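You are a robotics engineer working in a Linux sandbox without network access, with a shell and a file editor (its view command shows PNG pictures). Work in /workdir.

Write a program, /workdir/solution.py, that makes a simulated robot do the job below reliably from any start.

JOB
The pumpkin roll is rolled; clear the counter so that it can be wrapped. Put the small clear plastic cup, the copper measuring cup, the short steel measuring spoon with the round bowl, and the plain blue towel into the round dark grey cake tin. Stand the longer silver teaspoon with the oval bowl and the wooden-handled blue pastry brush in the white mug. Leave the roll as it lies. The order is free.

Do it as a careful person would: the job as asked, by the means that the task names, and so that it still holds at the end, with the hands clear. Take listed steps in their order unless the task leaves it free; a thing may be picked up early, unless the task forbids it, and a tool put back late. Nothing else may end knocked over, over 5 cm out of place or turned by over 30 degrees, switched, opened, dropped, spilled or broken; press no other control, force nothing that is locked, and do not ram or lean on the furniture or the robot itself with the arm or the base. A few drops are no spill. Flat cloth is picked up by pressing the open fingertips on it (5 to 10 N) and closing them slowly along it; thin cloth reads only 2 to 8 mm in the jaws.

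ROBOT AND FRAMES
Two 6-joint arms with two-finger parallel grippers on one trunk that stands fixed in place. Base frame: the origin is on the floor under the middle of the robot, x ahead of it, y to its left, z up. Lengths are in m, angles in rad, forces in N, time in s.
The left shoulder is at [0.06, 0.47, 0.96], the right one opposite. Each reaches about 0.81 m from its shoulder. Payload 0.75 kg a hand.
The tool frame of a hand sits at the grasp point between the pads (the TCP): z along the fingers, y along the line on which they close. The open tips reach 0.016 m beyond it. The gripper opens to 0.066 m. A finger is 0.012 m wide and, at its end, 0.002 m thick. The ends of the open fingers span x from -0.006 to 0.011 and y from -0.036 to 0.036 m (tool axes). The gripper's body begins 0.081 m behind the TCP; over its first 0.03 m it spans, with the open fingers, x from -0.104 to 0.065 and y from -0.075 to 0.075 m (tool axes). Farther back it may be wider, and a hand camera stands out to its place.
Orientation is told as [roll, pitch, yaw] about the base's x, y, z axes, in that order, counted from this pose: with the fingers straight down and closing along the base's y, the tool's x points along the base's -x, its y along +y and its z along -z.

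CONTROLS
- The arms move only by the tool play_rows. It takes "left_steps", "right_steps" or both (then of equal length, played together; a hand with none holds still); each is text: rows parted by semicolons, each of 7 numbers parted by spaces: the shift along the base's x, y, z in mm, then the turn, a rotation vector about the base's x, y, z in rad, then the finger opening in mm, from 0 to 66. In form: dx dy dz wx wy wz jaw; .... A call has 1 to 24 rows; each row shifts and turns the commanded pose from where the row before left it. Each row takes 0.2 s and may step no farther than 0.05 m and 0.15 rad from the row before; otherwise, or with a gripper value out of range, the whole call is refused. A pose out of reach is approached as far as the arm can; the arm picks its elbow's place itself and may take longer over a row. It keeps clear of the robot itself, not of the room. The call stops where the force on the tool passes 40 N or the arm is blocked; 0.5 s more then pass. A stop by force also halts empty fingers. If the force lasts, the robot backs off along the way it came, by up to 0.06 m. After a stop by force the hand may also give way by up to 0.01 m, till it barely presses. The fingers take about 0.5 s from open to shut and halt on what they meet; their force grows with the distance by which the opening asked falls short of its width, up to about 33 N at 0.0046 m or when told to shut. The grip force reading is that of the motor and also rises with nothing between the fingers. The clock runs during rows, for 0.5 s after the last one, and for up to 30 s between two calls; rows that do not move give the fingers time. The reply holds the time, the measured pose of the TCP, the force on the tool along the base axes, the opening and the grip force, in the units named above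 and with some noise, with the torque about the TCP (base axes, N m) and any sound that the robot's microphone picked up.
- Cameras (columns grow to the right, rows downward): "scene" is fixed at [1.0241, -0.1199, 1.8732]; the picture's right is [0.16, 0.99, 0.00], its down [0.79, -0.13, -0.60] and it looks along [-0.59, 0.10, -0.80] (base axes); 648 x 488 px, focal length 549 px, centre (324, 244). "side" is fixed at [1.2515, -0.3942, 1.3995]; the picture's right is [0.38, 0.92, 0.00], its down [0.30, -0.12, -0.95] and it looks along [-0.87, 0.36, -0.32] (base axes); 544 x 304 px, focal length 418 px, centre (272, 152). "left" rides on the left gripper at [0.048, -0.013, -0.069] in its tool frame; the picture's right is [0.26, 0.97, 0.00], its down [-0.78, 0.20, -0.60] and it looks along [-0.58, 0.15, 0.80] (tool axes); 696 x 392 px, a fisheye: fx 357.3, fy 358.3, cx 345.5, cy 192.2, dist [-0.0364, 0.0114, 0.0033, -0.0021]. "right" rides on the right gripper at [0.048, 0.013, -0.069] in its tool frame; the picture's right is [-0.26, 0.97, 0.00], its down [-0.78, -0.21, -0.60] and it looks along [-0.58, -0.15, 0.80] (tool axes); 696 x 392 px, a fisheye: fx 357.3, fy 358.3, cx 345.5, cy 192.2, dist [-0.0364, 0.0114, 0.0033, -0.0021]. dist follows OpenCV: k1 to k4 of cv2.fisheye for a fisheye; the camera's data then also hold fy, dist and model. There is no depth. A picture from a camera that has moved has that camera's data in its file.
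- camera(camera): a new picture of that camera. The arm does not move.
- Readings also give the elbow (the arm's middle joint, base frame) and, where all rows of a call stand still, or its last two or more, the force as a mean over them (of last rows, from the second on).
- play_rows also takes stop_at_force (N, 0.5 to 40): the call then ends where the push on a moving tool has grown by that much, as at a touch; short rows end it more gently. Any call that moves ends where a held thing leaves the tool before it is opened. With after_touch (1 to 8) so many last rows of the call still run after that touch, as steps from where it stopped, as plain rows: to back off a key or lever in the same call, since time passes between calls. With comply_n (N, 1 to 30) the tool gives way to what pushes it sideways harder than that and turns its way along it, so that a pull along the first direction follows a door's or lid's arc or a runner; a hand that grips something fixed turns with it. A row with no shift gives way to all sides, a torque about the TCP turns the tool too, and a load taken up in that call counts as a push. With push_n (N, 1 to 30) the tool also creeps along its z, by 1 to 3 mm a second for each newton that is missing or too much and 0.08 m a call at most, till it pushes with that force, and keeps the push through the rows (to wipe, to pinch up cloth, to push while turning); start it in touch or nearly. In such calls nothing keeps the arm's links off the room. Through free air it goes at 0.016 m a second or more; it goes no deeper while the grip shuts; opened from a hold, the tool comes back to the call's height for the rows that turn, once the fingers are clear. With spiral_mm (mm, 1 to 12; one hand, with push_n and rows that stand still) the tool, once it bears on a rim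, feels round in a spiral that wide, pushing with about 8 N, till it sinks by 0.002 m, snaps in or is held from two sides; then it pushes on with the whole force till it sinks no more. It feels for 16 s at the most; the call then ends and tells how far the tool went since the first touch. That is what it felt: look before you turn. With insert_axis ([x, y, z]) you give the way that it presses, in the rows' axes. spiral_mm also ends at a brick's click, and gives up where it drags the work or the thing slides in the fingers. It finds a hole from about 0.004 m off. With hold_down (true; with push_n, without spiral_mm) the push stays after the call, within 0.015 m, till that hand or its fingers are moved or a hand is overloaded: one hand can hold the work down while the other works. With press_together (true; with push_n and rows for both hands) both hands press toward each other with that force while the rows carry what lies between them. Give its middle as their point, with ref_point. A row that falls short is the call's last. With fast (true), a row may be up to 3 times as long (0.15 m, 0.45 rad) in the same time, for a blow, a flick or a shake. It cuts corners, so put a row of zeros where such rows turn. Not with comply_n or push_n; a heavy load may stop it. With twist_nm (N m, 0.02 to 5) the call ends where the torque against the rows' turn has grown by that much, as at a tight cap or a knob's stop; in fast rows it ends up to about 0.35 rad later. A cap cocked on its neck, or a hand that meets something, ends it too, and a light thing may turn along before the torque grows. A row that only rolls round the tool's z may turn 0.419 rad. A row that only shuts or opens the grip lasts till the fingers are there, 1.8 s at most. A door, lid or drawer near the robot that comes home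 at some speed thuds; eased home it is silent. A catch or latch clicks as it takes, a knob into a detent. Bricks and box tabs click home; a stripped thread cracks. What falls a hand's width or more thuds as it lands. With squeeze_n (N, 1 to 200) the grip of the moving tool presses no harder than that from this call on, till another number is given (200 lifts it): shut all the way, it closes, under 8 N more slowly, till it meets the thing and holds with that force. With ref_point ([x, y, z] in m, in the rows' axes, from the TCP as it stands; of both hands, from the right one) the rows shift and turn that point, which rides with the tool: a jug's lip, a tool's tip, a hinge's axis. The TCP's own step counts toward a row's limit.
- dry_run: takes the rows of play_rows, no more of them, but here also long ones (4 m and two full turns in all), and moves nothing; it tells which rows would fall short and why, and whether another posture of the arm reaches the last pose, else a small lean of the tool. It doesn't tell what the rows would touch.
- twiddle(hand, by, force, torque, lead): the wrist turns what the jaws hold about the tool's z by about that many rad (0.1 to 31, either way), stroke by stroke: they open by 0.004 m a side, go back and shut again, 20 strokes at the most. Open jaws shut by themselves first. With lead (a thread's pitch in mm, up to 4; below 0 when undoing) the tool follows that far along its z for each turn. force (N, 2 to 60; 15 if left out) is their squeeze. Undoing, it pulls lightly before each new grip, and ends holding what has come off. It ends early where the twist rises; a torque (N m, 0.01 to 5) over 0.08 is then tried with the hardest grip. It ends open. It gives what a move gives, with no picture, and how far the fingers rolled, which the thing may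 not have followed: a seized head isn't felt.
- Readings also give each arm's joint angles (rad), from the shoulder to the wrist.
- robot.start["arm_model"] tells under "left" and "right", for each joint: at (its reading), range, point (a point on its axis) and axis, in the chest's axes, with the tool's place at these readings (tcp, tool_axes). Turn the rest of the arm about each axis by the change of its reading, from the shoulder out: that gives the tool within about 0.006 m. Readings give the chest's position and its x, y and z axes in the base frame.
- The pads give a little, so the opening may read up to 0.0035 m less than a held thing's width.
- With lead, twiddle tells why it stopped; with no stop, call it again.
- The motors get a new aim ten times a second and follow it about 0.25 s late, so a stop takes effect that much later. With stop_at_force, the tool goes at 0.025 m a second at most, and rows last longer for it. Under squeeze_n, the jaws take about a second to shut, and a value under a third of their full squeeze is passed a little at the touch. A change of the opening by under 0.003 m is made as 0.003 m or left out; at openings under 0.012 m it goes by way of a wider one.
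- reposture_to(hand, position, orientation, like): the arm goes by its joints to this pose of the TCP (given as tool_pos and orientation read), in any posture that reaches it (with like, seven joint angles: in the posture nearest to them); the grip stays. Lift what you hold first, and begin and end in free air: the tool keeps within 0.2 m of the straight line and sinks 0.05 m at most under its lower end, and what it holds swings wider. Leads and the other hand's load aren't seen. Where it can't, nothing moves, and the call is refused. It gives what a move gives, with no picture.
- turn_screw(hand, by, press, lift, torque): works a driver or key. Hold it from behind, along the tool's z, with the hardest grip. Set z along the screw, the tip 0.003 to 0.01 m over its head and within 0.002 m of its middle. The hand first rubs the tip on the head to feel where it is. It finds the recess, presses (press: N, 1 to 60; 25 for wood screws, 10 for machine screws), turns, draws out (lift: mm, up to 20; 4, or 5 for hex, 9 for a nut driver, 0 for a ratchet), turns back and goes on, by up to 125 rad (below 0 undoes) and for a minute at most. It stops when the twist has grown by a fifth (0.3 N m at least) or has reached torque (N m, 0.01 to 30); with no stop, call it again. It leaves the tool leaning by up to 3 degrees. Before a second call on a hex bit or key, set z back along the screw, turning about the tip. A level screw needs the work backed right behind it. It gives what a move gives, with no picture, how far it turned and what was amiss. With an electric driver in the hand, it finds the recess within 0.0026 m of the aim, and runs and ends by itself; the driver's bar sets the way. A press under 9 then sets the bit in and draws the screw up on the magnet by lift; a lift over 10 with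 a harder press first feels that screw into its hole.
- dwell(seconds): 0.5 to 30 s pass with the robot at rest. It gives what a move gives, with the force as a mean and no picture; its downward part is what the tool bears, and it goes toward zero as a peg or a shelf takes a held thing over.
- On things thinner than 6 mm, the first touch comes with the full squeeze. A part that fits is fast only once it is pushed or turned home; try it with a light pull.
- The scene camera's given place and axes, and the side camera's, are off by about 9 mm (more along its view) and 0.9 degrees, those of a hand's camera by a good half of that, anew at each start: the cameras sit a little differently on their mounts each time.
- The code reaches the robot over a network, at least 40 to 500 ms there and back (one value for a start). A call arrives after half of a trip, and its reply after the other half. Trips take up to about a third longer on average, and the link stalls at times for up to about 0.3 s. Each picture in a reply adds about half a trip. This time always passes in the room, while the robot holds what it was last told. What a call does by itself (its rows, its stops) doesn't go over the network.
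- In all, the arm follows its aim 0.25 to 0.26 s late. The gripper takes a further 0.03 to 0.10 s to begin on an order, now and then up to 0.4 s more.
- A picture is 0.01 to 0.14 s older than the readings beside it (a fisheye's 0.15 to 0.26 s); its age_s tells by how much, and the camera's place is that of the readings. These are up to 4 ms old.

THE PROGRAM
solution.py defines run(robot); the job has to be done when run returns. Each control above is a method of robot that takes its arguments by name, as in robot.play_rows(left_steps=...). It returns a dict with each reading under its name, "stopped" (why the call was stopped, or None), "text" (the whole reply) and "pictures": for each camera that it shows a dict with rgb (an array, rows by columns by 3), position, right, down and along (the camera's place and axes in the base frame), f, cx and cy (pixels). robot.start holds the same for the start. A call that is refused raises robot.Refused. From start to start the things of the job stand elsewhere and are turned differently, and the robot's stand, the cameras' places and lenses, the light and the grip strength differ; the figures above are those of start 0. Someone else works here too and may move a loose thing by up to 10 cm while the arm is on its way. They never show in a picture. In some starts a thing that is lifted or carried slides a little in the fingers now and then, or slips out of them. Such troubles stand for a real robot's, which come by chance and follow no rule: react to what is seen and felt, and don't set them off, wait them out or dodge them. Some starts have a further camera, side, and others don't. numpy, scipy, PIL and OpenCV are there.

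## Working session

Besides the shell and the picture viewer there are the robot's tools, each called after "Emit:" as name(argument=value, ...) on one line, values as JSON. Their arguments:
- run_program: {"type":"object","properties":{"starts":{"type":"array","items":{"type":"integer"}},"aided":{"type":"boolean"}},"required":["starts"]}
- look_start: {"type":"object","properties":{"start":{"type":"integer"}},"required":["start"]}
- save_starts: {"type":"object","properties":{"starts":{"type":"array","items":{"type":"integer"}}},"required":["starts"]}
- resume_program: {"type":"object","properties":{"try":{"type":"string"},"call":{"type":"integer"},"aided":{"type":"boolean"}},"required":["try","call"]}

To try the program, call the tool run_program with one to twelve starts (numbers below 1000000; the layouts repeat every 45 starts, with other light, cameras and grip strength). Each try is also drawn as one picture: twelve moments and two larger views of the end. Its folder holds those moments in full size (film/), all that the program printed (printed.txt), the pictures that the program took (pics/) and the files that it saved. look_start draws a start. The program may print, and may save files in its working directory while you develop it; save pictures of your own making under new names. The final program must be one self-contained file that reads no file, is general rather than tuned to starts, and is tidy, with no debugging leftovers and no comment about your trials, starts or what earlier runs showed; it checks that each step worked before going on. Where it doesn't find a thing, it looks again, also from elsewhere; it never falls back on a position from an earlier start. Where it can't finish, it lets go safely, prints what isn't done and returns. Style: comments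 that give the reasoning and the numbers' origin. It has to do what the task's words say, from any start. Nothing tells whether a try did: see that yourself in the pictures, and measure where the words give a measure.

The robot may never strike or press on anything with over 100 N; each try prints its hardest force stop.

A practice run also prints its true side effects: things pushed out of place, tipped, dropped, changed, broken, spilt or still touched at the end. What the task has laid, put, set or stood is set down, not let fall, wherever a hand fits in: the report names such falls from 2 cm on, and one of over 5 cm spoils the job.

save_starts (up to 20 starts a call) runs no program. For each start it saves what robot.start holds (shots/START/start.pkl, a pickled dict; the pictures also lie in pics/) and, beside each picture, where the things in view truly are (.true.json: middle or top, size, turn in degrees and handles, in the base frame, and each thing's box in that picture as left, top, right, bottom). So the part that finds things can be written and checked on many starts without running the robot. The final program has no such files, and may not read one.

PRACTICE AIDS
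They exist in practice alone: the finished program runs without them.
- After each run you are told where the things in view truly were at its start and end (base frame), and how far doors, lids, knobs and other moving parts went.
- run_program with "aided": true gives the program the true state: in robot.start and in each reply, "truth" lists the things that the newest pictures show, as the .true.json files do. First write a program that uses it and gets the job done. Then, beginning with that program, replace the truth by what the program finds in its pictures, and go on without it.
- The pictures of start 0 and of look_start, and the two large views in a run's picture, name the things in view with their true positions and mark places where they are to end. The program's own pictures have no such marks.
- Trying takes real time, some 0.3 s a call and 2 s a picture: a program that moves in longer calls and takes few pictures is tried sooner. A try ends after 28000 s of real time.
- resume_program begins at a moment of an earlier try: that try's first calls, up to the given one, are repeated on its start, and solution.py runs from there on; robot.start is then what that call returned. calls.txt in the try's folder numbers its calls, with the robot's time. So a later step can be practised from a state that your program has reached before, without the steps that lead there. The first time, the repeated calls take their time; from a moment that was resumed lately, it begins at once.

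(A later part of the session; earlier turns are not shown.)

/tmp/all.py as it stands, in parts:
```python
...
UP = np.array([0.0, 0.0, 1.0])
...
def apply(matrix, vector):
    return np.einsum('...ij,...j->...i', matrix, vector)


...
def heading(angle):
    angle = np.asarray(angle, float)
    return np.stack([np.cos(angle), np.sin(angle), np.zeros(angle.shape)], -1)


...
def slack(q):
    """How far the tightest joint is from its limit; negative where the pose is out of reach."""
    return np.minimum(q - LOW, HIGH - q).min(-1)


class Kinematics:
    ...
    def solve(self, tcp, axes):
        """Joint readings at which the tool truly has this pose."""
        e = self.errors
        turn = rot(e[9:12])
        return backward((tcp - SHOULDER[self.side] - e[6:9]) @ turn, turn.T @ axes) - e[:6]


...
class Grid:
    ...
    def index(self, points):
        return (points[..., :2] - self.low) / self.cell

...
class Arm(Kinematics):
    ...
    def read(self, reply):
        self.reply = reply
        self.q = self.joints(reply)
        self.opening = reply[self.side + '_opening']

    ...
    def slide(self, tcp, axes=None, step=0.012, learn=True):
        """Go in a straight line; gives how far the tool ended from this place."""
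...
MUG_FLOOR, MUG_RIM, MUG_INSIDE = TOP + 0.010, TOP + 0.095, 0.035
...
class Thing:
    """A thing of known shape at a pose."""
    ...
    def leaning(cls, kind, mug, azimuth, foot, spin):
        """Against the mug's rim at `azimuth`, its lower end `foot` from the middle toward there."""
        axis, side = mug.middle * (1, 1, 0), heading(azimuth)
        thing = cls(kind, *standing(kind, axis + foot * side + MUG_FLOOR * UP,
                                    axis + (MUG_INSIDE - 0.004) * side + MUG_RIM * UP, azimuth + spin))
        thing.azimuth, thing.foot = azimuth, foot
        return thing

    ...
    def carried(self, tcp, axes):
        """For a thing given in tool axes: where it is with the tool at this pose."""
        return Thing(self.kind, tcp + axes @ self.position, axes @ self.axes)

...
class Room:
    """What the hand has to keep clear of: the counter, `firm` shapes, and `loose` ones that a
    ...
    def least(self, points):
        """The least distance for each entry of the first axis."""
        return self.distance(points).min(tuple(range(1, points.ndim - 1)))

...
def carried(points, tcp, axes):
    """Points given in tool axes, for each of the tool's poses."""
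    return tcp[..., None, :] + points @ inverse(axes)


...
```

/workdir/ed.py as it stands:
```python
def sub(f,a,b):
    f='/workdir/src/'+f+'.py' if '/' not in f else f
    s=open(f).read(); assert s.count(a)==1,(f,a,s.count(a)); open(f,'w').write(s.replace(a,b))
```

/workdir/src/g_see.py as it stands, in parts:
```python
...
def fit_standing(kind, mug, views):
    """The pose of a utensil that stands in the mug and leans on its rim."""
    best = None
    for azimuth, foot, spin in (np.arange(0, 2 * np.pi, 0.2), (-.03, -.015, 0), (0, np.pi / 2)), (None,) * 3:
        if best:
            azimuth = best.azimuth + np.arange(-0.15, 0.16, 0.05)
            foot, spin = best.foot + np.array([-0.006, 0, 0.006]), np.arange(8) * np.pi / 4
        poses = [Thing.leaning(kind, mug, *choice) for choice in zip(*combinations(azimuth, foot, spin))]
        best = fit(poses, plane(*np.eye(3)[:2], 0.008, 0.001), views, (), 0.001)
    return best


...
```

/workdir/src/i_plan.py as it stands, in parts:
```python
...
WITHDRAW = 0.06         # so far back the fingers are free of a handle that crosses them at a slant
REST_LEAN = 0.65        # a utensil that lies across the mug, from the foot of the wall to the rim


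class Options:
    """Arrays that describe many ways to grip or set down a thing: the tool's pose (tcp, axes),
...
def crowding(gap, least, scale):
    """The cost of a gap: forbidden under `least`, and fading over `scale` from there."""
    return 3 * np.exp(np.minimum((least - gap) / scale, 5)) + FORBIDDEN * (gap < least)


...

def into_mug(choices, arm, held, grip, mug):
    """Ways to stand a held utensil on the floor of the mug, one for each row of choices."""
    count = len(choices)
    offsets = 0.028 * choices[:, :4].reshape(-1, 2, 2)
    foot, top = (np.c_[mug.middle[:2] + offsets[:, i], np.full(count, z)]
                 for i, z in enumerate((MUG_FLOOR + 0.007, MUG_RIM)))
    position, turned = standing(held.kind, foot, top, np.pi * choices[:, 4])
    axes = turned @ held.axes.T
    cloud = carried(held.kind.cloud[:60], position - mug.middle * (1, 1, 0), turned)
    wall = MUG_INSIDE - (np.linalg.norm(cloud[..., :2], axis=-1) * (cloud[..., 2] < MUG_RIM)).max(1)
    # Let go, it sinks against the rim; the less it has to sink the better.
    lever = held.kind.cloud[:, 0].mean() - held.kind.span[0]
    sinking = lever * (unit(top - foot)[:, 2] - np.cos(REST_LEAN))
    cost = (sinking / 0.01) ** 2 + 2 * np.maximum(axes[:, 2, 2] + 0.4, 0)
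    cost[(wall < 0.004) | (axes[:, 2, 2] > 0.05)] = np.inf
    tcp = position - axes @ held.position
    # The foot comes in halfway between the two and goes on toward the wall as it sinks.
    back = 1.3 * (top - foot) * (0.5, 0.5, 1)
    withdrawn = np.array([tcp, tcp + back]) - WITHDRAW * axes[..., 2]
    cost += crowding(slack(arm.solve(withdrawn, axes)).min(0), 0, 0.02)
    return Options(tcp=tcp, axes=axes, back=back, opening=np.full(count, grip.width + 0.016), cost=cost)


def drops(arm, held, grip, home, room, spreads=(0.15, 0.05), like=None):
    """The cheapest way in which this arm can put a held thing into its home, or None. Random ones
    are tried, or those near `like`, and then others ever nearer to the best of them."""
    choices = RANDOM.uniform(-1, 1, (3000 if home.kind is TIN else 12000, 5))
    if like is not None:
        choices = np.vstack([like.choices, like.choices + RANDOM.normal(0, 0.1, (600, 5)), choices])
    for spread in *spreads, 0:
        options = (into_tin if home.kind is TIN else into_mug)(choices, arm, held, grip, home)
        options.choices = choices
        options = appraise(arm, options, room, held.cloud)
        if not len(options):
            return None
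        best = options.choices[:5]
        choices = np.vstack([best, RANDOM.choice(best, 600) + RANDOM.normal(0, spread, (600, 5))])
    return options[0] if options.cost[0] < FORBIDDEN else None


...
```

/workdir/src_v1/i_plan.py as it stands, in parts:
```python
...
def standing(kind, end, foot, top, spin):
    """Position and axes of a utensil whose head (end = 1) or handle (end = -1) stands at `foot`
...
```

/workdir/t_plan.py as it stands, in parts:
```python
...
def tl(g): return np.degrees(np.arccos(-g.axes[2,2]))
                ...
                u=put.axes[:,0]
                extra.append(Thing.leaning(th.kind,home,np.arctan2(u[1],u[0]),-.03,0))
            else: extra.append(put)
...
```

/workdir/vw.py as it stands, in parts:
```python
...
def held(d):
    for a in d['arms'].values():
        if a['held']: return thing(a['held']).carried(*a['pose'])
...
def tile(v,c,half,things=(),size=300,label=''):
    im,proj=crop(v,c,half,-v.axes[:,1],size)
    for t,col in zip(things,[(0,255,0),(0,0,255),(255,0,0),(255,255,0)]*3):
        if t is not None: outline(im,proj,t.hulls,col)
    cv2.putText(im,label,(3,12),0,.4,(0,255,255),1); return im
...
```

```bash
cd /workdir && python - <<'E'
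from ed import sub
s=open('src/i_plan.py').read()
a=s.index('def into_mug'); b=s.index('def drops')
s=s[:a]+'''def into_mug(choices, arm, held, grip, mug):
    """Ways to stand a held utensil on the floor of the mug, one for each row of choices."""
    count, axis = len(choices), mug.middle * (1, 1, 0)
    side = heading(np.pi * choices[:, 0])
    foot = 0.012 * (side + choices[:, 1:2] * side + choices[:, 2:3] * np.cross(UP, side))
    top = (0.02 + 0.008 * choices[:, 3:4]) * side
    position, turned = standing(held.kind, foot + (MUG_FLOOR + 0.005) * UP, top + MUG_RIM * UP,
                                np.pi * choices[:, 4])
    axes = turned @ held.axes.T
    cloud = carried(held.kind.cloud[:60], position, turned)
    inside = cloud[..., 2] < MUG_RIM
    wall = MUG_INSIDE - (np.linalg.norm(cloud[..., :2], axis=-1) * inside).max(1)
    # Each keeps to one half of the mug, which leaves room for the other. It leans toward that
    # side by about 8 degrees: enough to tip against the rim, too little for its foot to slide.
    trespass = np.where(inside, 0.006 - apply(cloud, side), 0).max(1)
    cost = ((trespass / 0.006) ** 2 + ((((top - foot) * side).sum(1) - 0.012) / 0.006) ** 2
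            + 2 * np.maximum(axes[:, 2, 2] + 0.4, 0))
    cost[(wall < 0.004) | (axes[:, 2, 2] > 0.05)] = np.inf
    tcp, back = axis + position - axes @ held.position, np.tile((MUG_RIM - MUG_FLOOR + 0.015) * UP, (count, 1))
    withdrawn = np.array([tcp, tcp + back]) - WITHDRAW * axes[..., 2]
    cost += crowding(slack(arm.solve(withdrawn, axes)).min(0), 0, 0.02)
    return Options(tcp=tcp, axes=axes, back=back, opening=np.full(count, grip.width + 0.024), cost=cost)


'''+s[b:]
s=s.replace("REST_LEAN = 0.65        # a utensil that lies across the mug, from the foot of the wall to the rim\n","")
open('src/i_plan.py','w').write(s)
sub('g_see','(-.03, -.015, 0), (0','(-.028, -.014, 0, .012), (0')
sub('/workdir/t_plan.py',"extra.append(Thing.leaning(th.kind,home,np.arctan2(u[1],u[0]),-.03,0))","extra.append(put); o+=' [%d t%d %.0f]'%(np.degrees(np.arccos(u[2])),tl(w),1000*Room(extra[:-1]).least(put.cloud[None])[0])")
E
export OMP_NUM_THREADS=1 OPENBLAS_NUM_THREADS=1; (TH=10 python t_plan.py tb $(seq 0 19) > /tmp/a.txt 2>&1 &  TH=10 python t_plan.py tb $(seq 20 39) > /tmp/b.txt 2>&1; wait); cat /tmp/a.txt /tmp/b.txt | sed 's/w[0-9]* //g; s/ r0 / /g; s/ b[01]\.[0-9]*//g'
```

```text
 0 mug 0.63 -0.03 | t 4.2 l t1 d3.3 [10 t88 35] | b inf  REL 11.9 l t35>r t22 [11 t77 6] 7s
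 1 mug 0.59 -0.16 | t inf  REL 2.9 l t4>r t34 [8 t63 35] | b inf  REL 6.4 l t40>r t25 [6 t59 9] 12s
 2 mug 0.63 -0.07 | t inf  REL 4.5 l t39>r t37 [8 t61 35] | b inf  REL 13.4 l t40>r t38 [8 t59 0] 10s
 3 mug 0.59 -0.12 | t 7.3 l t14 d6.4 [13 t85 35] | b 26.6 r t13 d23.4 REL 5.1 l t35>r t25 [4 t61 13] 9s
 4 mug 0.58 -0.08 | t 2.3 l t9 d1.9 [6 t87 35] | b 11.7 l t16 d11.2 REL 11.0 [8 t82 0] 9s
 5 mug 0.54 -0.17 | t 1.0 r t22 d0.4 [7 t60 35] | b 18.9 r t14 d18.5 REL 4.4 l t41>r t30 [5 t64 12] 13s
 6 mug 0.65 -0.20 | t inf  REL 3.9 r t28>r t9 [8 t71 35] | b 10.8 r t6 d10.0 REL 5.1 r t23>r t33 [7 t63 9] 19s
 7 mug 0.49 -0.22 | t inf  REL 2.0 l t6>r t26 [7 t55 35] | b inf  REL 5.1 r t36>r t29 [6 t66 9] 20s
 8 mug 0.57 -0.14 | t 13.8 l t17 d13.4 REL 1.7 l t2>r t25 [8 t56 35] | b inf  REL 4.6 l t41>r t31 [5 t64 11] 13s
 9 mug 0.58 -0.15 | t inf  REL 2.0 l t27>r t34 [8 t63 35] | b 25.4 r t16 d25.0 REL 5.4 l t35>r t13 [6 t70 10] 15s
10 mug 0.66 -0.12 | t inf  REL 4.2 l t27>r t39 [7 t58 35] | b inf  REL 13.8 l t37>r t38 [10 t61 0] 8s
11 mug 0.61 -0.12 | t inf  REL 2.5 l t0>r t43 [8 t54 35] | b 7.1 r t17 d3.6 [7 t66 10] 6s
12 mug 0.65 -0.09 | t inf  REL 3.7 l t8>r t40 [9 t57 35] | b inf  REL 12.4 l t34>r t36 [9 t62 0] 9s
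13 mug 0.65 -0.16 | t inf  REL 3.5 l t39>r t29 [7 t67 35] | b 29.1 r t12 d28.1 REL 9.1 l t40>r t35 [4 t53 10] 15s
14 mug 0.55 -0.04 | t 2.2 l t14 d1.4 [8 t83 35] | b 19.0 l t17 d18.2 REL 10.9 l t44>r t32 [8 t65 1] 7s
15 mug 0.58 -0.20 | t 1.7 r t2 d1.2 [8 t83 35] | b 3.3 r t16 d2.8 [5 t78 9] 3s
16 mug 0.55 -0.13 | t 34.1 l t10 d31.8 REL 3.1 l t32>r t28 [8 t53 35] | b inf  REL 5.7 l t47>r t35 [6 t60 12] 13s
17 mug 0.58 -0.17 | t inf  REL 2.0 l t2>r t27 [8 t54 35] | b 10.3 r t3 d9.5 REL 5.3 r t24>r t19 [5 t75 9] 16s
18 mug 0.55 -0.26 | t inf  REL 2.0 l t4>r t27 [8 t54 35] | b 8.7 r t2 d8.0 [7 t91 11] 11s
19 mug 0.53 -0.25 | t 10.8 r t15 d10.4 REL 1.8 r t1>r t6 [9 t74 35] | b inf  REL 5.7 r t23>r t17 [8 t80 8] 21s
20 mug 0.52 -0.22 | t inf  REL 2.0 l t4>r t19 [8 t62 35] | b 25.0 r t19 d24.5 REL 4.8 l t39>r t28 [5 t67 10] 19s
21 mug 0.73 -0.20 | t 1.7 r t33 d0.9 [9 t64 35] | b inf  REL inf 7s
22 mug 0.64 -0.20 | t inf  REL 4.1 l t21>r t39 [8 t58 35] | b inf  REL 13.7 l t41>r t39 [6 t51 12] 11s
23 mug 0.57 -0.04 | t 2.0 l t11 d1.6 [7 t85 35] | b 5.2 l t0 d4.7 [5 t85 9] 2s
24 mug 0.57 -0.10 | t 4.3 l t0 d2.7 [10 t90 35] | b inf  REL 6.5 l t17>r t47 [9 t50 11] 7s
25 mug 0.58 -0.08 | t 2.8 l t7 d2.2 [9 t86 35] | b 29.0 l t9 d27.9 REL 4.9 l t15>r t32 [7 t65 11] 9s
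26 mug 0.54 -0.14 | t inf  REL 4.0 l t45>r t33 [7 t48 35] | b inf  REL 5.2 l t39>r t32 [6 t62 10] 14s
27 mug 0.58 0.01 | t 2.1 l t2 d1.8 [8 t78 35] | b 5.7 l t4 d5.1 [5 t88 11] 2s
28 mug 0.61 -0.20 | t inf  REL 3.2 l t7>r t38 [7 t59 35] | b inf  REL 6.4 l t39>r t29 [5 t57 11] 10s
29 mug 0.64 -0.22 | t inf  REL 3.5 l t38>r t18 [8 t62 35] | b 8.4 r t0 d7.5 [3 t92 10] 9s
30 mug 0.66 -0.08 | t inf  REL 6.2 l t7>r t43 [14 t58 35] | b inf  REL 16.3 l t44>r t37 [11 t64 0] 8s
31 mug 0.52 -0.14 | t 6.3 l t0 d3.1 [9 t91 35] | b 5.0 r t8 d4.2 [8 t90 9] 2s
32 mug 0.55 -0.02 | t 1.8 l t7 d1.2 [8 t73 35] | b inf  REL 12.6 l t21>l t7 [5 t87 10] 8s
33 mug 0.57 -0.24 | t inf  REL 2.1 l t7>r t23 [8 t58 35] | b 15.9 r t14 d15.2 REL 5.0 r t23>r t30 [7 t66 9] 20s
34 mug 0.67 -0.11 | t inf  REL 5.3 l t35>r t35 [8 t62 35] | b inf  REL 14.4 l t38>r t36 [7 t61 0] 6s
35 mug 0.60 -0.13 | t 1.6 r t38 d0.4 [8 t59 35] | b inf  REL 6.6 l t44>r t32 [3 t54 9] 11s
36 mug 0.67 -0.07 | t inf  REL 5.1 l t31>r t35 [9 t62 35] | b inf  REL 17.3 l t39>r t37 [13 t65 0] 9s
37 mug 0.64 -0.21 | t inf  REL 3.2 l t27>r t36 [8 t61 35] | b 11.4 r t10 d9.9 REL 9.1 l t42>r t35 [4 t50 9] 17s
38 mug 0.54 -0.23 | t inf  REL 2.3 l t0>r t30 [8 t51 35] | b 21.7 r t16 d21.3 REL 5.8 r t26>r t26 [6 t69 9] 17s
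39 mug 0.54 -0.19 | t inf  REL 2.0 l t21>r t37 [8 t44 35] | b 30.7 r t16 d30.2 REL 4.9 l t35>r t27 [6 t68 10] 23s
```

```bash
cd /workdir && ls && wc -l src/*.py && cat build.sh && cat src/k_job.py
```

```text
__pycache__
build.sh
common.py
dev.py
doreg.py
ed.py
exp
final_v1.py
fitk.py
geo.py
lg.sh
lint.py
mkexp.sh
mont.py
pics
reg.py
rp.py
runs
shots
solution.py
src
src_v1
src_v2
src_v3
start0
t_bench.py
t_bl.py
t_c2.py
t_c3.py
t_c4.py
t_cal.py
t_close.py
t_clut.py
t_col.py
t_cups.py
t_dbg.py
t_drag.py
t_end.py
t_find.py
t_hand.py
t_hand2.py
t_hand3.py
t_hd.py
t_hd2.py
t_map.py
t_plan.py
t_ref.py
t_ref2.py
t_ref3.py
t_rel.py
t_route.py
t_rp1.py
t_shape.py
t_slab.py
t_st.py
t_st2.py
t_stat.py
t_surv.py
t_tea.py
t_tin.py
t_tin2.py
t_tin3.py
t_tin4.py
t_tw.py
t_v.py
t_x.py
tab.py
vw.py
    84 src/a_head.py
    80 src/b_kin.py
   267 src/c_cam.py
    38 src/d_hand.py
   139 src/e_arm.py
   175 src/f_things.py
   303 src/g_see.py
   129 src/h_route.py
   303 src/i_plan.py
   248 src/j_watch.py
   301 src/k_job.py
  2067 total
#!/bin/sh
cd /workdir; if [ "$1" = final ]; then cat src/[a-z]_*.py > solution.py; else cat src/[a-z]_*.py exp/dbg.py > solution.py; fi
python -m py_compile solution.py && (python -m pyflakes solution.py 2>/dev/null; wc -l solution.py)


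# ---------------------------------------------------------------- the job

class Job(Kitchen):
    """The steps of the job. Each checks its own outcome and raises Trouble if it did not work."""

    def confirm(self, views):
        """Before a hand comes down: someone may have moved a thing while it was on its way."""
        if not self.check(views):
            raise Trouble('no longer in its place: ' + ', '.join(kind.name for kind in self.lost))

    def reach(self, arm, way):
        """From the hover to the end of the way; a halt on the way takes out the joints' lag."""
        arm.slide(way.tcp + 0.015 * unit(way.back), way.axes, 0.015)
        return arm.slide(way.tcp, way.axes, 0.006, learn=False)

    def take(self, arm, grip, thing):
        kind = thing.kind
        self.park(but=arm)
        arm.set_jaw(grip.opening, squeeze_n=200)
        self.move(arm, grip.q[-1])
        self.confirm([self.picture(arm), self.scene()])
        way = copy.copy(grip)
        way.tcp = grip.tcp + self.things[kind].world((grip.point - thing.position) @ thing.axes) - grip.point
        try:
            miss = self.reach(arm, way)
            if np.linalg.norm(miss) > 0.008:
                raise Trouble('the fingers did not get to the %s' % kind.name)
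            arm.set_jaw(0, squeeze_n=kind.squeeze)
            # The pads give by up to 3.5 mm, and a tapered thing is taken a little lower or higher.
            if not max(grip.width - 0.014, 0.003) < arm.opening < grip.width + 0.008:
                raise Trouble('the fingers missed the %s' % kind.name)
        except Trouble:
            arm.set_jaw(grip.opening)
            arm.slide(way.tcp + way.back, way.axes)
            raise
        # The fingers centre the thing between them, but it keeps its place along the pads.
        miss -= way.axes[:, 1] * (miss @ way.axes[:, 1])
        arm.held = self.things.pop(kind).seen_from(way.tcp + miss, way.axes)
        arm.slide(way.tcp + way.back, way.axes)
        if not arm.holds():
            raise Trouble('the %s has slipped out' % kind.name)

    def open_hand(self, arm, opening=OPEN):
        """What was in the fingers has yet to be looked for, below where they are."""
        if arm.held and arm.held.kind is not TOWEL:
            thing = arm.held.carried(*arm.pose(arm.q))
            self.things[thing.kind] = Thing.lying(thing.kind, thing.middle, np.arctan2(*thing.axes[1::-1, 0]))
            self.lost.add(thing.kind)
        arm.held = None
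        arm.set_jaw(opening, squeeze_n=200)

    def set_down(self, arm, way):
        """From the hover: lower the load and let go of it."""
        self.reach(arm, way)
        if not arm.holds():
            raise Trouble('the %s has slipped out' % arm.held.kind.name)
        self.open_hand(arm, way.opening)

    def lay_down(self, arm, grip, thing, targets):
        """Lay the held thing, which lay as `thing`, on the first of the targets that can be reached."""
        room = self.room()
        for target in targets:
            ways = appraise(arm, onto_counter(grip.alone(), thing, target), room, arm.held.cloud).best(1)
            if len(ways):
                way = ways[0]
                self.move(arm, way.q[-1])
                self.confirm([self.scene()])
                self.set_down(arm, way)
                self.things[thing.kind] = target
                self.lost.discard(thing.kind)
                arm.slide(way.tcp + way.back, way.axes)
                return
        raise NoWay('no place to lay the %s down' % thing.kind.name)

    def plan_drop(self, arm, grip, like):
        home = self.home(arm.held.kind)
        drop = drops(arm, arm.held, grip, home, self.room(arm), like=like)
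        if drop is None:
            raise NoWay('no way into the %s with this grip' % home.kind.name)
        return drop

    def settle(self, kind, seen):
        """Take a thing as stowed if it was seen in its home."""
        if seen is None:
            raise Trouble('the %s is not seen in the %s' % (kind.name, HOME[kind].name))
        self.things[kind] = seen
        self.lost.discard(kind)
        self.stowed.add(kind)

    def put_in_tin(self, arm, grip, drop):
        kind = arm.held.kind
        drop = self.plan_drop(arm, grip, drop)
        self.move(arm, drop.q[-1])
        self.confirm([self.scene()])
        self.set_down(arm, drop)
        arm.slide(drop.tcp + drop.back, drop.axes, 0.015)
        arm.set_jaw(OPEN)
        self.settle(kind, self.search_tin(kind, self.look(self.things[kind].cloud[:20], 1)))

    def put_in_mug(self, arm, grip, drop):
        """The other hand's camera stands by, and pictures from before show what is new in its view:
        first how the utensil sits in the fingers, then whether it stands in the mug."""
        kind = arm.held.kind
        watcher = next(other for other in self.arms if other is not arm)

        def watch(loads=False):
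            return ([] if watcher.parked else [self.picture(watcher, loads)]) + [self.scene(loads)]

        def news():
            return [changes(a, b, self.things[MUG]) for a, b in zip(before, watch())]

        drop = self.plan_drop(arm, grip, drop)
        self.move(arm, arm.solve(drop.tcp + drop.back - WITHDRAW * drop.axes[:, 2], drop.axes))
        spots = np.vstack([arm.held.carried(*arm.pose(drop.q[i])).cloud[:12] for i in (1, -1)])
        with suppress(NoWay):
            room = self.room(watcher, postures=drop.q[::2])
            self.move(watcher, best_view(watcher, spots[spots[:, 2] > MUG_RIM], [], room, 0.22))
        before = watch(loads=True)
        self.confirm(before)
        try:
            for _ in range(4):
                drop = self.plan_drop(arm, grip, drop)
                self.move(arm, drop.q[-1])
                expected = arm.held.carried(*arm.pose(arm.q))
                seen = fit_held(arm.held, *arm.pose(arm.q), news())
                # A true fit scores about 0.4, and is good to 3 mm.
                if seen.score < 0.25 or np.linalg.norm(seen.cloud - expected.cloud, axis=1).max() < 0.006:
                    break
                arm.held = seen.seen_from(*arm.pose(arm.q))
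            self.set_down(arm, drop)
        except Trouble as trouble:
            if arm.holds():
                raise
            print(trouble)      # from here it may well have slipped into the mug
            self.open_hand(arm, drop.opening)
        tcp, axes = arm.pose(arm.q)
        arm.slide(tcp - WITHDRAW * axes[:, 2], axes, 0.008)
        arm.set_jaw(OPEN)
        seen = fit_standing(kind, self.things[MUG], news())
        self.settle(kind, seen if seen.score > 0.1 else None)

    def deliver(self, arm, action):
        """Do something with the load; after trouble, go back, look what has changed and retry."""
        raised = arm.q - (0, 0.1, 0, 0, 0, 0)
        for tries_left in 2, 1, 0:
            try:
                self.park()
                return action()
            except Trouble as trouble:
                if not (tries_left and arm.holds()):
                    raise
                print(trouble)
            self.park()
            self.move(arm, raised, urgent=True)
            self.catch_up()

    def stow(self, kind):
        """Take a thing to its home, or to a place from which the way there is easier."""
        self.locate(kind)
        self.catch_up()
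        home = self.home(kind)
        thing, room = self.things[kind], self.room(without=kind)
        if home.kind is TIN and self.in_tin(kind):
            return self.settle(kind, thing)
        cost, arm, grip, drop = direct_plan(self.arms, thing, home, room)
        action = partial(self.put_in_tin if home.kind is TIN else self.put_in_mug, arm, grip, drop)
        if cost > AWKWARD:
            self.park()
            relay = relay_plan(self.arms, thing, home, room, self.worktop(thing))
            if relay[0] + 2 < cost:     # one grip more is a risk of its own
                _, arm, grip, target = relay
                action = partial(self.lay_down, arm, grip, thing, [target])
        if arm is None:
            raise NoWay('no way to take the %s to the %s' % (kind.name, home.kind.name))
        self.take(arm, grip, thing)
        try:
            self.deliver(arm, action)
        except Trouble:
            if arm.holds():
                places = free_places(thing, self.worktop(thing), self.room())
                places = places[np.argsort(places.cost + 10 * apart(places.spot, thing.middle)
                                           + np.abs(wrap(places.yaw - thing.yaw)))[:200]]
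                targets = [Thing.lying(kind, *pose, thing.rest) for pose in zip(places.spot, places.yaw)]
                self.deliver(arm, partial(self.lay_down, arm, grip, thing, [thing] + targets))
            raise

    def easiest(self, arms, options, what):
        """The arm that does one of these the most easily, and its way."""
        ways = [(arm, appraise(arm, options, self.room()).best(1)) for arm in arms]
        ways = [(arm, way[0]) for arm, way in ways if len(way)]
        if not ways:
            raise NoWay('no way to ' + what)
        return min(ways, key=lambda pair: pair[1].cost)

    def stow_towel(self):
        self.locate_towel()
        self.catch_up()
        on_tin = self.towel[0, 2] > TOP     # the fingers then feel their way down from the rim
        arm, pinch = self.easiest(self.arms, pinches(self.towel), 'take the towel')
        self.park(but=arm)
        arm.set_jaw(OPEN, squeeze_n=200)
        self.move(arm, pinch.q[-1])
        views = [self.picture(arm), self.scene()]
        self.confirm(views)
        if not (on_tin or towel_lies(self.towel, views, self.others())):
            raise Trouble('no longer in its place: towel')
        arm.slide(pinch.tcp, pinch.axes)
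        # As the task tells: press with 5 to 10 N, and close slowly along the cloth.
        still = np.zeros(3), np.zeros(3)
        arm.play([(*still, OPEN)] * (24 if on_tin else 8), push_n=7)
        arm.play([(*still, jaw) for jaw in np.r_[OPEN, np.linspace(OPEN, 0, 17), 0, 0, 0, 0]], push_n=7)
        arm.jaw, arm.aim = 0, None
        arm.held = Thing(TOWEL, np.zeros(3), LEVEL)
        arm.slide(pinch.tcp + pinch.back, pinch.axes, 0.015)
        if not arm.holds():
            raise Trouble('the fingers did not get hold of the towel')
        arm.follow([arm.q - (0, 0.12, 0, 0, 0, 0)], 0.02)
        self.deliver(arm, partial(self.put_towel, arm))

    def put_towel(self, arm):
        tin = self.home(TOWEL)
        _, drop = self.easiest([arm], towel_drops(tin), 'lower the towel into the tin')
        self.move(arm, drop.q[-1])
        self.confirm([self.scene()])
        self.set_down(arm, drop)
        arm.slide(drop.tcp + drop.back, drop.axes, 0.02)
        arm.set_jaw(OPEN)
        views = self.look(tin.middle + circle(0.04, TIN_INSIDE), 1, 0.24)
        self.towel = find_towel(views, self.others(*set(self.things) - {BRUSH}), TIN_RIM)
        # Seen at the rim's height, no more than 5 square centimetres may lie beyond the rim.
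        if self.towel is None or (apart(self.towel, tin.middle) > TIN_INSIDE + 0.015).sum() > 125:
            raise Trouble('the towel is not all in the tin')
        self.stowed.add(TOWEL)

    def audit(self):
        """Look over the counter once more for whatever counts as stowed."""
        self.park()
        scene = self.scene()
        for kind in self.stowed - {TOWEL}:
            for suspect in self.candidates(kind, [scene], self.others())[:1]:
                if suspect.score > 0.22:
                    found = self.candidates(kind, self.look(suspect.cloud[:20]), self.others(), suspect.middle)
                    if found and sure(found[0]):
                        print('the %s lies on the counter' % kind.name)
                        self.stowed.discard(kind)
                        self.note(found[0])

    def free_hands(self):
        """After trouble. A load is first lowered for as long as there is room below it."""
        for arm in self.arms:
            if arm.holds():
                if arm.held.kind is TOWEL:      # it folds up as it comes down
                    arm.held = None
                tcp, axes = arm.pose(arm.q)
                q = arm.solve(tcp - np.arange(0, 0.4, 0.004)[:, None] * UP, axes)
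                free = (self.room(arm).whole_gap(arm, q) > 0.004) & (slack(q) > -0.05)
                with suppress(Trouble):
                    arm.follow(q[:max(free.argmin(), 1)], 0.012, learn=False)
            if arm.held or arm.jaw < OPEN:
                self.open_hand(arm)

    def attempt(self, step, *kinds):
        """Try a step, and leave the hands free whatever comes of it; tells whether trying it
        again at once makes sense."""
        try:
            step(*kinds)
        except Exception as trouble:        # a refused call or a failed fit must not end the job
            print(trouble)
            with suppress(Trouble, self.robot.Refused):
                self.free_hands()
            return not isinstance(trouble, NoWay)
        return True

    def persist(self, kind, step):
        for _ in range(5):
            if kind in self.stowed or not self.attempt(step):
                break

    def work(self):
        """The cups go first, which makes room for the rest, and the tall brush after the teaspoon.
        What cannot be done at its turn may become possible when the others are gone. The towel
        comes last, since it hides what is in the tin."""
        self.survey()
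        for _ in range(3):
            for kind in HOME:
                self.persist(kind, partial(self.stow, kind))
            self.attempt(self.audit)
            if self.stowed >= set(HOME):
                break
        for _ in range(2):
            self.persist(TOWEL, self.stow_towel)


def run(robot):
    job = Job(robot)
    job.attempt(job.work)
    job.attempt(job.park)
    left = [kind.name for kind in (*HOME, TOWEL) if kind not in job.stowed]
    print('Not put away: ' + ', '.join(left) if left else 'The counter is cleared.')
```

```bash
cd /workdir && cat src/j_watch.py
```

```text
# ---------------------------------------------------------------- keeping track of the counter

# Here the hands hide nothing of the counter from the scene camera.
PARKING = {'left': np.array([0.30, 0.42, 1.17]), 'right': np.array([0.30, -0.40, 1.17])}
# The stretch of counter that each hand's camera surveys: its ends in x and in y.
BEAT = {'left': ((0.36, 0.70), (-0.1, 0.3)), 'right': ((0.42, 0.72), (-0.4, 0.12))}
HOME = {CLEAR_CUP: TIN, COPPER_CUP: TIN, MEASURING_SPOON: TIN, TEASPOON: MUG, BRUSH: MUG}
SIMILAR = {CLEAR_CUP, MEASURING_SPOON, TEASPOON}        # in colour and in the size of their bowls


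def sure(thing, least=0.38):
    """In two close views a thing scores 0.42 or more and a look-alike 0.37 at most."""
    return thing is not None and thing.score > least and thing.seen > 0.8


def spots_over(x, y, spacing=0.03):
    return np.stack(combinations(np.arange(*x, spacing), np.arange(*y, spacing), [TOP]), -1)


class Kitchen:
    """The two arms, what is known of the counter, and the ways to look at it."""

    def __init__(self, robot):
        self.robot = robot
        self.arms = [Arm(robot, side) for side in SHOULDER]
        self.things = {}            # by kind, as last seen; not what is in a hand
        self.stowed = set()         # the kinds that are in their homes
        self.lost = set()           # those that are no longer where they were last seen
        self.towel = None           # points on it
        self.nudge = np.zeros(6)    # of the scene camera
        # Until the counter has been surveyed, all of it counts as taken up to the mug's height.
        self.clutter = Field(box((0.3, 0.9), (-0.6, 0.8), (TOP, MUG_RIM), 0.02), 0.02)
        self.surveyed, self.ours, self.slab = [], [], None

    def others(self, *kinds):
        return [thing for kind, thing in self.things.items() if kind not in kinds]

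    def room(self, arm=None, without=None, postures=()):
        """What is in the way. For a given arm that includes the other one, also in `postures`."""
        beside = [other.field(*postures) for other in self.arms if arm and other is not arm]
        return Room([self.clutter] + beside + self.others(without, *self.stowed),
                    [thing for thing in self.others() if thing.kind in self.stowed])

    def move(self, arm, goal, urgent=False):
        arm.follow(route(arm, goal, self.room(arm), urgent))

    def park(self, but=None):
        """Take the free arms out of the way."""
        for arm in self.arms:
            if arm is not but and not arm.parked and not arm.held:
                self.move(arm, arm.solve(PARKING[arm.side], DOWN), urgent=True)
                arm.parked = True

    def screens(self, but=None, loads=True):
        """What hides the counter from the cameras."""
        hulls = [hull for arm in self.arms if arm is not but for hull in arm.hulls()]
        return hulls + [hull for arm in self.arms if arm.held and loads
                        for hull in arm.held.carried(*arm.pose(arm.q)).hulls]

    def scene(self, loads=True):
        view = View(self.robot.camera(camera='scene')['pictures']['scene'], None, self.screens(None, loads))
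        view.nudge = self.nudge
        view.place()
        return view

    def picture(self, arm, loads=True):
        return arm.picture(self.screens(arm, loads))

    def look(self, spots, count=2, distance=0.19):
        """New views of these spots, by a free hand if one can see them, and by the scene camera."""
        def reluctance(arm):
            return apart(spots.mean(0), SHOULDER[arm.side]) + 0.15 * arm.parked + 10 * bool(arm.held)

        views = []
        for arm in sorted(self.arms, key=reluctance):
            with suppress(NoWay):
                while len(views) < count:
                    self.park(but=arm)
                    self.move(arm, best_view(arm, spots, views, self.room(arm), distance))
                    views.append(self.picture(arm))
        return views + [self.scene()]

    def tour(self, rolls, earlier=()):
        """Views of all the counter; different wrist angles tell the errors of the joints apart."""
        views = []
        for arm in self.arms:
            self.park(but=arm)
            for roll in rolls:
                own = [view for view in [*earlier, *views] if view.arm is arm]
                with suppress(NoWay):
                    self.move(arm, best_view(arm, spots_over(*BEAT[arm.side]), own, self.room(arm), 0.24, roll))
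                    views.append(self.picture(arm))
        self.park()
        return views

    def survey(self):
        """Calibrate the arms on a round of pictures, and find everything in these."""
        views = []
        for _ in range(3):
            views += self.tour((0, 1.3, 2.5, 0.6, -1.3, -2.5, -0.6), views)
            scene = self.scene()
            if calibrate(self.arms, [scene] + views):
                break
        else:
            raise Trouble('the cameras could not be calibrated')
        self.nudge, views = scene.nudge, [scene] + views
        # The large and the colourful first: they then cannot be taken for one of the spoons.
        for kind in TIN, MUG, BRUSH, COPPER_CUP, TEASPOON, MEASURING_SPOON, CLEAR_CUP:
            found = self.unrivalled(kind, views, self.others())
            if found and found[0].score > 0.25:
                self.things[kind] = found[0]
            if not found or not sure(found[0]):
                self.lost.add(kind)
        self.towel = find_towel(views, self.others())
        self.ours = [thing.cloud for thing in self.others()] + [self.towel] * (self.towel is not None)
        self.surveyed, self.slab = views, find_slab(views)
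        self.clutter = clutter(views, self.slab, self.ours)
        self.check([scene])

    def worktop(self, thing):
        """The map of where this thing could be laid: the bare counter and its own place."""
        own = np.zeros(COUNTER.shape, np.uint8)
        fill_hull(own, COUNTER.index(thing.cloud)[:, ::-1])
        return self.slab & (bare_counter([self.scene()]) | (cv2.dilate(own, np.ones((5, 5))) > 0))

    def note(self, thing):
        """Take down a thing's new pose; what is in it has moved along."""
        kind, before = thing.kind, self.things.get(thing.kind, thing)
        for inside in self.stowed:
            if HOME.get(inside) is kind:
                self.things[inside] = self.things[inside].shifted(thing.middle - before.middle)
        self.things[kind] = thing
        if self.clutter.distance(thing.cloud).min() < 0:      # the survey took it for clutter
            self.ours.append(thing.cloud)
            self.clutter = clutter(self.surveyed, self.slab, self.ours)

    def check(self, views):
        """Bring the things on the counter up to date; tells whether none of them has gone."""
        in_place = True
        for kind in [kind for kind in self.things if kind not in self.stowed | self.lost]:
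            thing, others = self.things[kind], self.others(kind, *[TIN] * self.in_tin(kind))
            again = refit(thing, views, others)
            if sure(again):
                # A partial view must not spoil a pose that it bears out nearly as well.
                if fit([thing], np.zeros((1, 3)), views, others, 0.001).score < 0.8 * again.score:
                    self.note(again)
            elif again and again.seen > 0.2 and again.score < 0.11:
                in_place = False
                self.lost.add(kind)
                for guess in self.candidates(kind, views, others, thing.middle)[:1]:
                    if guess.score > 0.25:
                        self.note(guess)
        return in_place

    def in_tin(self, kind):
        return self.things[kind].level == TIN_FLOOR

    def search_tin(self, kind, views):
        """The thing in the tin, or None. The things in there look much alike, so nearness to
        where it was last known has to help."""
        tin, last = self.things[TIN], self.things.get(kind, self.things[TIN])
        found = search(kind, [against_tin(view, tin) for view in views], self.others(kind, TIN),
                       TIN_FLOOR, tin.middle, TIN_INSIDE, 4)
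        return max((thing for thing in found if thing.score > 0.22 and thing.seen > 0.7
                    and apart(thing.cloud, tin.middle).max() < TIN_INSIDE + 0.015),
                   key=lambda thing: thing.score - 3 * apart(thing.middle, last.middle), default=None)

    def unrivalled(self, kind, views, others, near=None):
        """The likeliest places of a thing on the counter, but for those that a similar thing
        fits better whose own place is not known."""
        found = search(kind, views, others, near=near)
        placed = {kind, *self.stowed, *(thing.kind for thing in others)}
        placed |= {arm.held.kind for arm in self.arms if arm.held}
        for similar in SIMILAR - placed if kind in SIMILAR else ():
            for rival in search(similar, views, others, near=near)[:1]:
                found = [thing for thing in found
                         if thing.score > rival.score or apart(thing.middle, rival.middle) > 0.02]
        return found

    def candidates(self, kind, views, others, near=None):
        """The same, with what the survey took for clutter marked down as a likely look-alike."""
        found = self.unrivalled(kind, views, others, near)
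        for thing in found:
            thing.score -= 0.1 * (np.median(self.clutter.distance(thing.cloud)) < 0.005)
        return sorted((thing for thing in found if thing.score > 0.17), key=lambda thing: -thing.score)

    def suspects(self, kind):
        """Where a thing may be: where it was, what the scene camera shows, what a new tour shows."""
        last = [self.things[kind]] if kind in self.things else []
        if kind not in self.lost:
            yield from last
        self.park()
        shown = self.candidates(kind, [self.scene()], self.others(kind))[:2]
        yield from sorted(last + shown, key=lambda thing: -getattr(thing, 'score', 0.25))
        yield from self.candidates(kind, self.tour((0, 1.3, -1.3)) + [self.scene()], self.others(kind))[:3]

    def locate(self, kind):
        """Find a thing by new, close views. A poor match counts only if nothing else turns up:
        a spoon that juts out over the counter's edge has no better one."""
        thing, poor = None, []
        for suspect in self.suspects(kind):
            views = self.look(suspect.cloud[:20])
            found = self.candidates(kind, views, self.others(kind, *self.lost), suspect.middle)[:1]
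            if found and sure(found[0], 0.28):
                thing = found[0]
            elif kind in HOME and TIN in self.things and apart(suspect.middle, self.things[TIN].middle) < 0.16:
                thing = self.search_tin(kind, views)
            if thing:
                break
            poor += [match for match in found if sure(match, 0.21)]
        thing = thing or max(poor, key=lambda match: match.score, default=None)
        self.lost.discard(kind)
        if thing is None:
            self.things.pop(kind, None)
            raise NoWay('the %s was not found' % kind.name)
        self.note(thing)
        self.check(views)

    def catch_up(self):
        """Find whatever has been moved, for it may be in the way."""
        for kind in sorted(self.lost, key=lambda kind: -kind.radius):
            try:
                self.locate(kind)
            except Trouble as trouble:
                print(trouble)

    def home(self, kind):
        home = HOME.get(kind, TIN)
        if home not in self.things:
            self.locate(home)
        return self.things[home]

    def locate_towel(self):
        """Points on the towel, from a hand's view: the scene camera alone is up to 15 mm off."""
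        for attempt in range(3):
            if attempt or self.towel is None:
                self.park()
                views = [self.scene()] + (self.tour((0, 1.3, -1.3)) if attempt == 2 else [])
                self.towel = find_towel(views, self.others(TIN))
            if self.towel is not None:
                guess, views = self.towel.mean(0), self.look(spread_out(self.towel, 30), 1, 0.24)
                on_tin = apart(guess, self.home(TOWEL).middle) < TIN_INSIDE + 0.03      # after a miss
                self.towel = find_towel(views, self.others(TIN, *self.stowed - {BRUSH}), TIN_RIM if on_tin else TOP)
                if self.towel is not None and apart(self.towel.mean(0), guess) < (0.08 if on_tin else 0.03):
                    return self.check(views)
        raise NoWay('the towel was not found')
```

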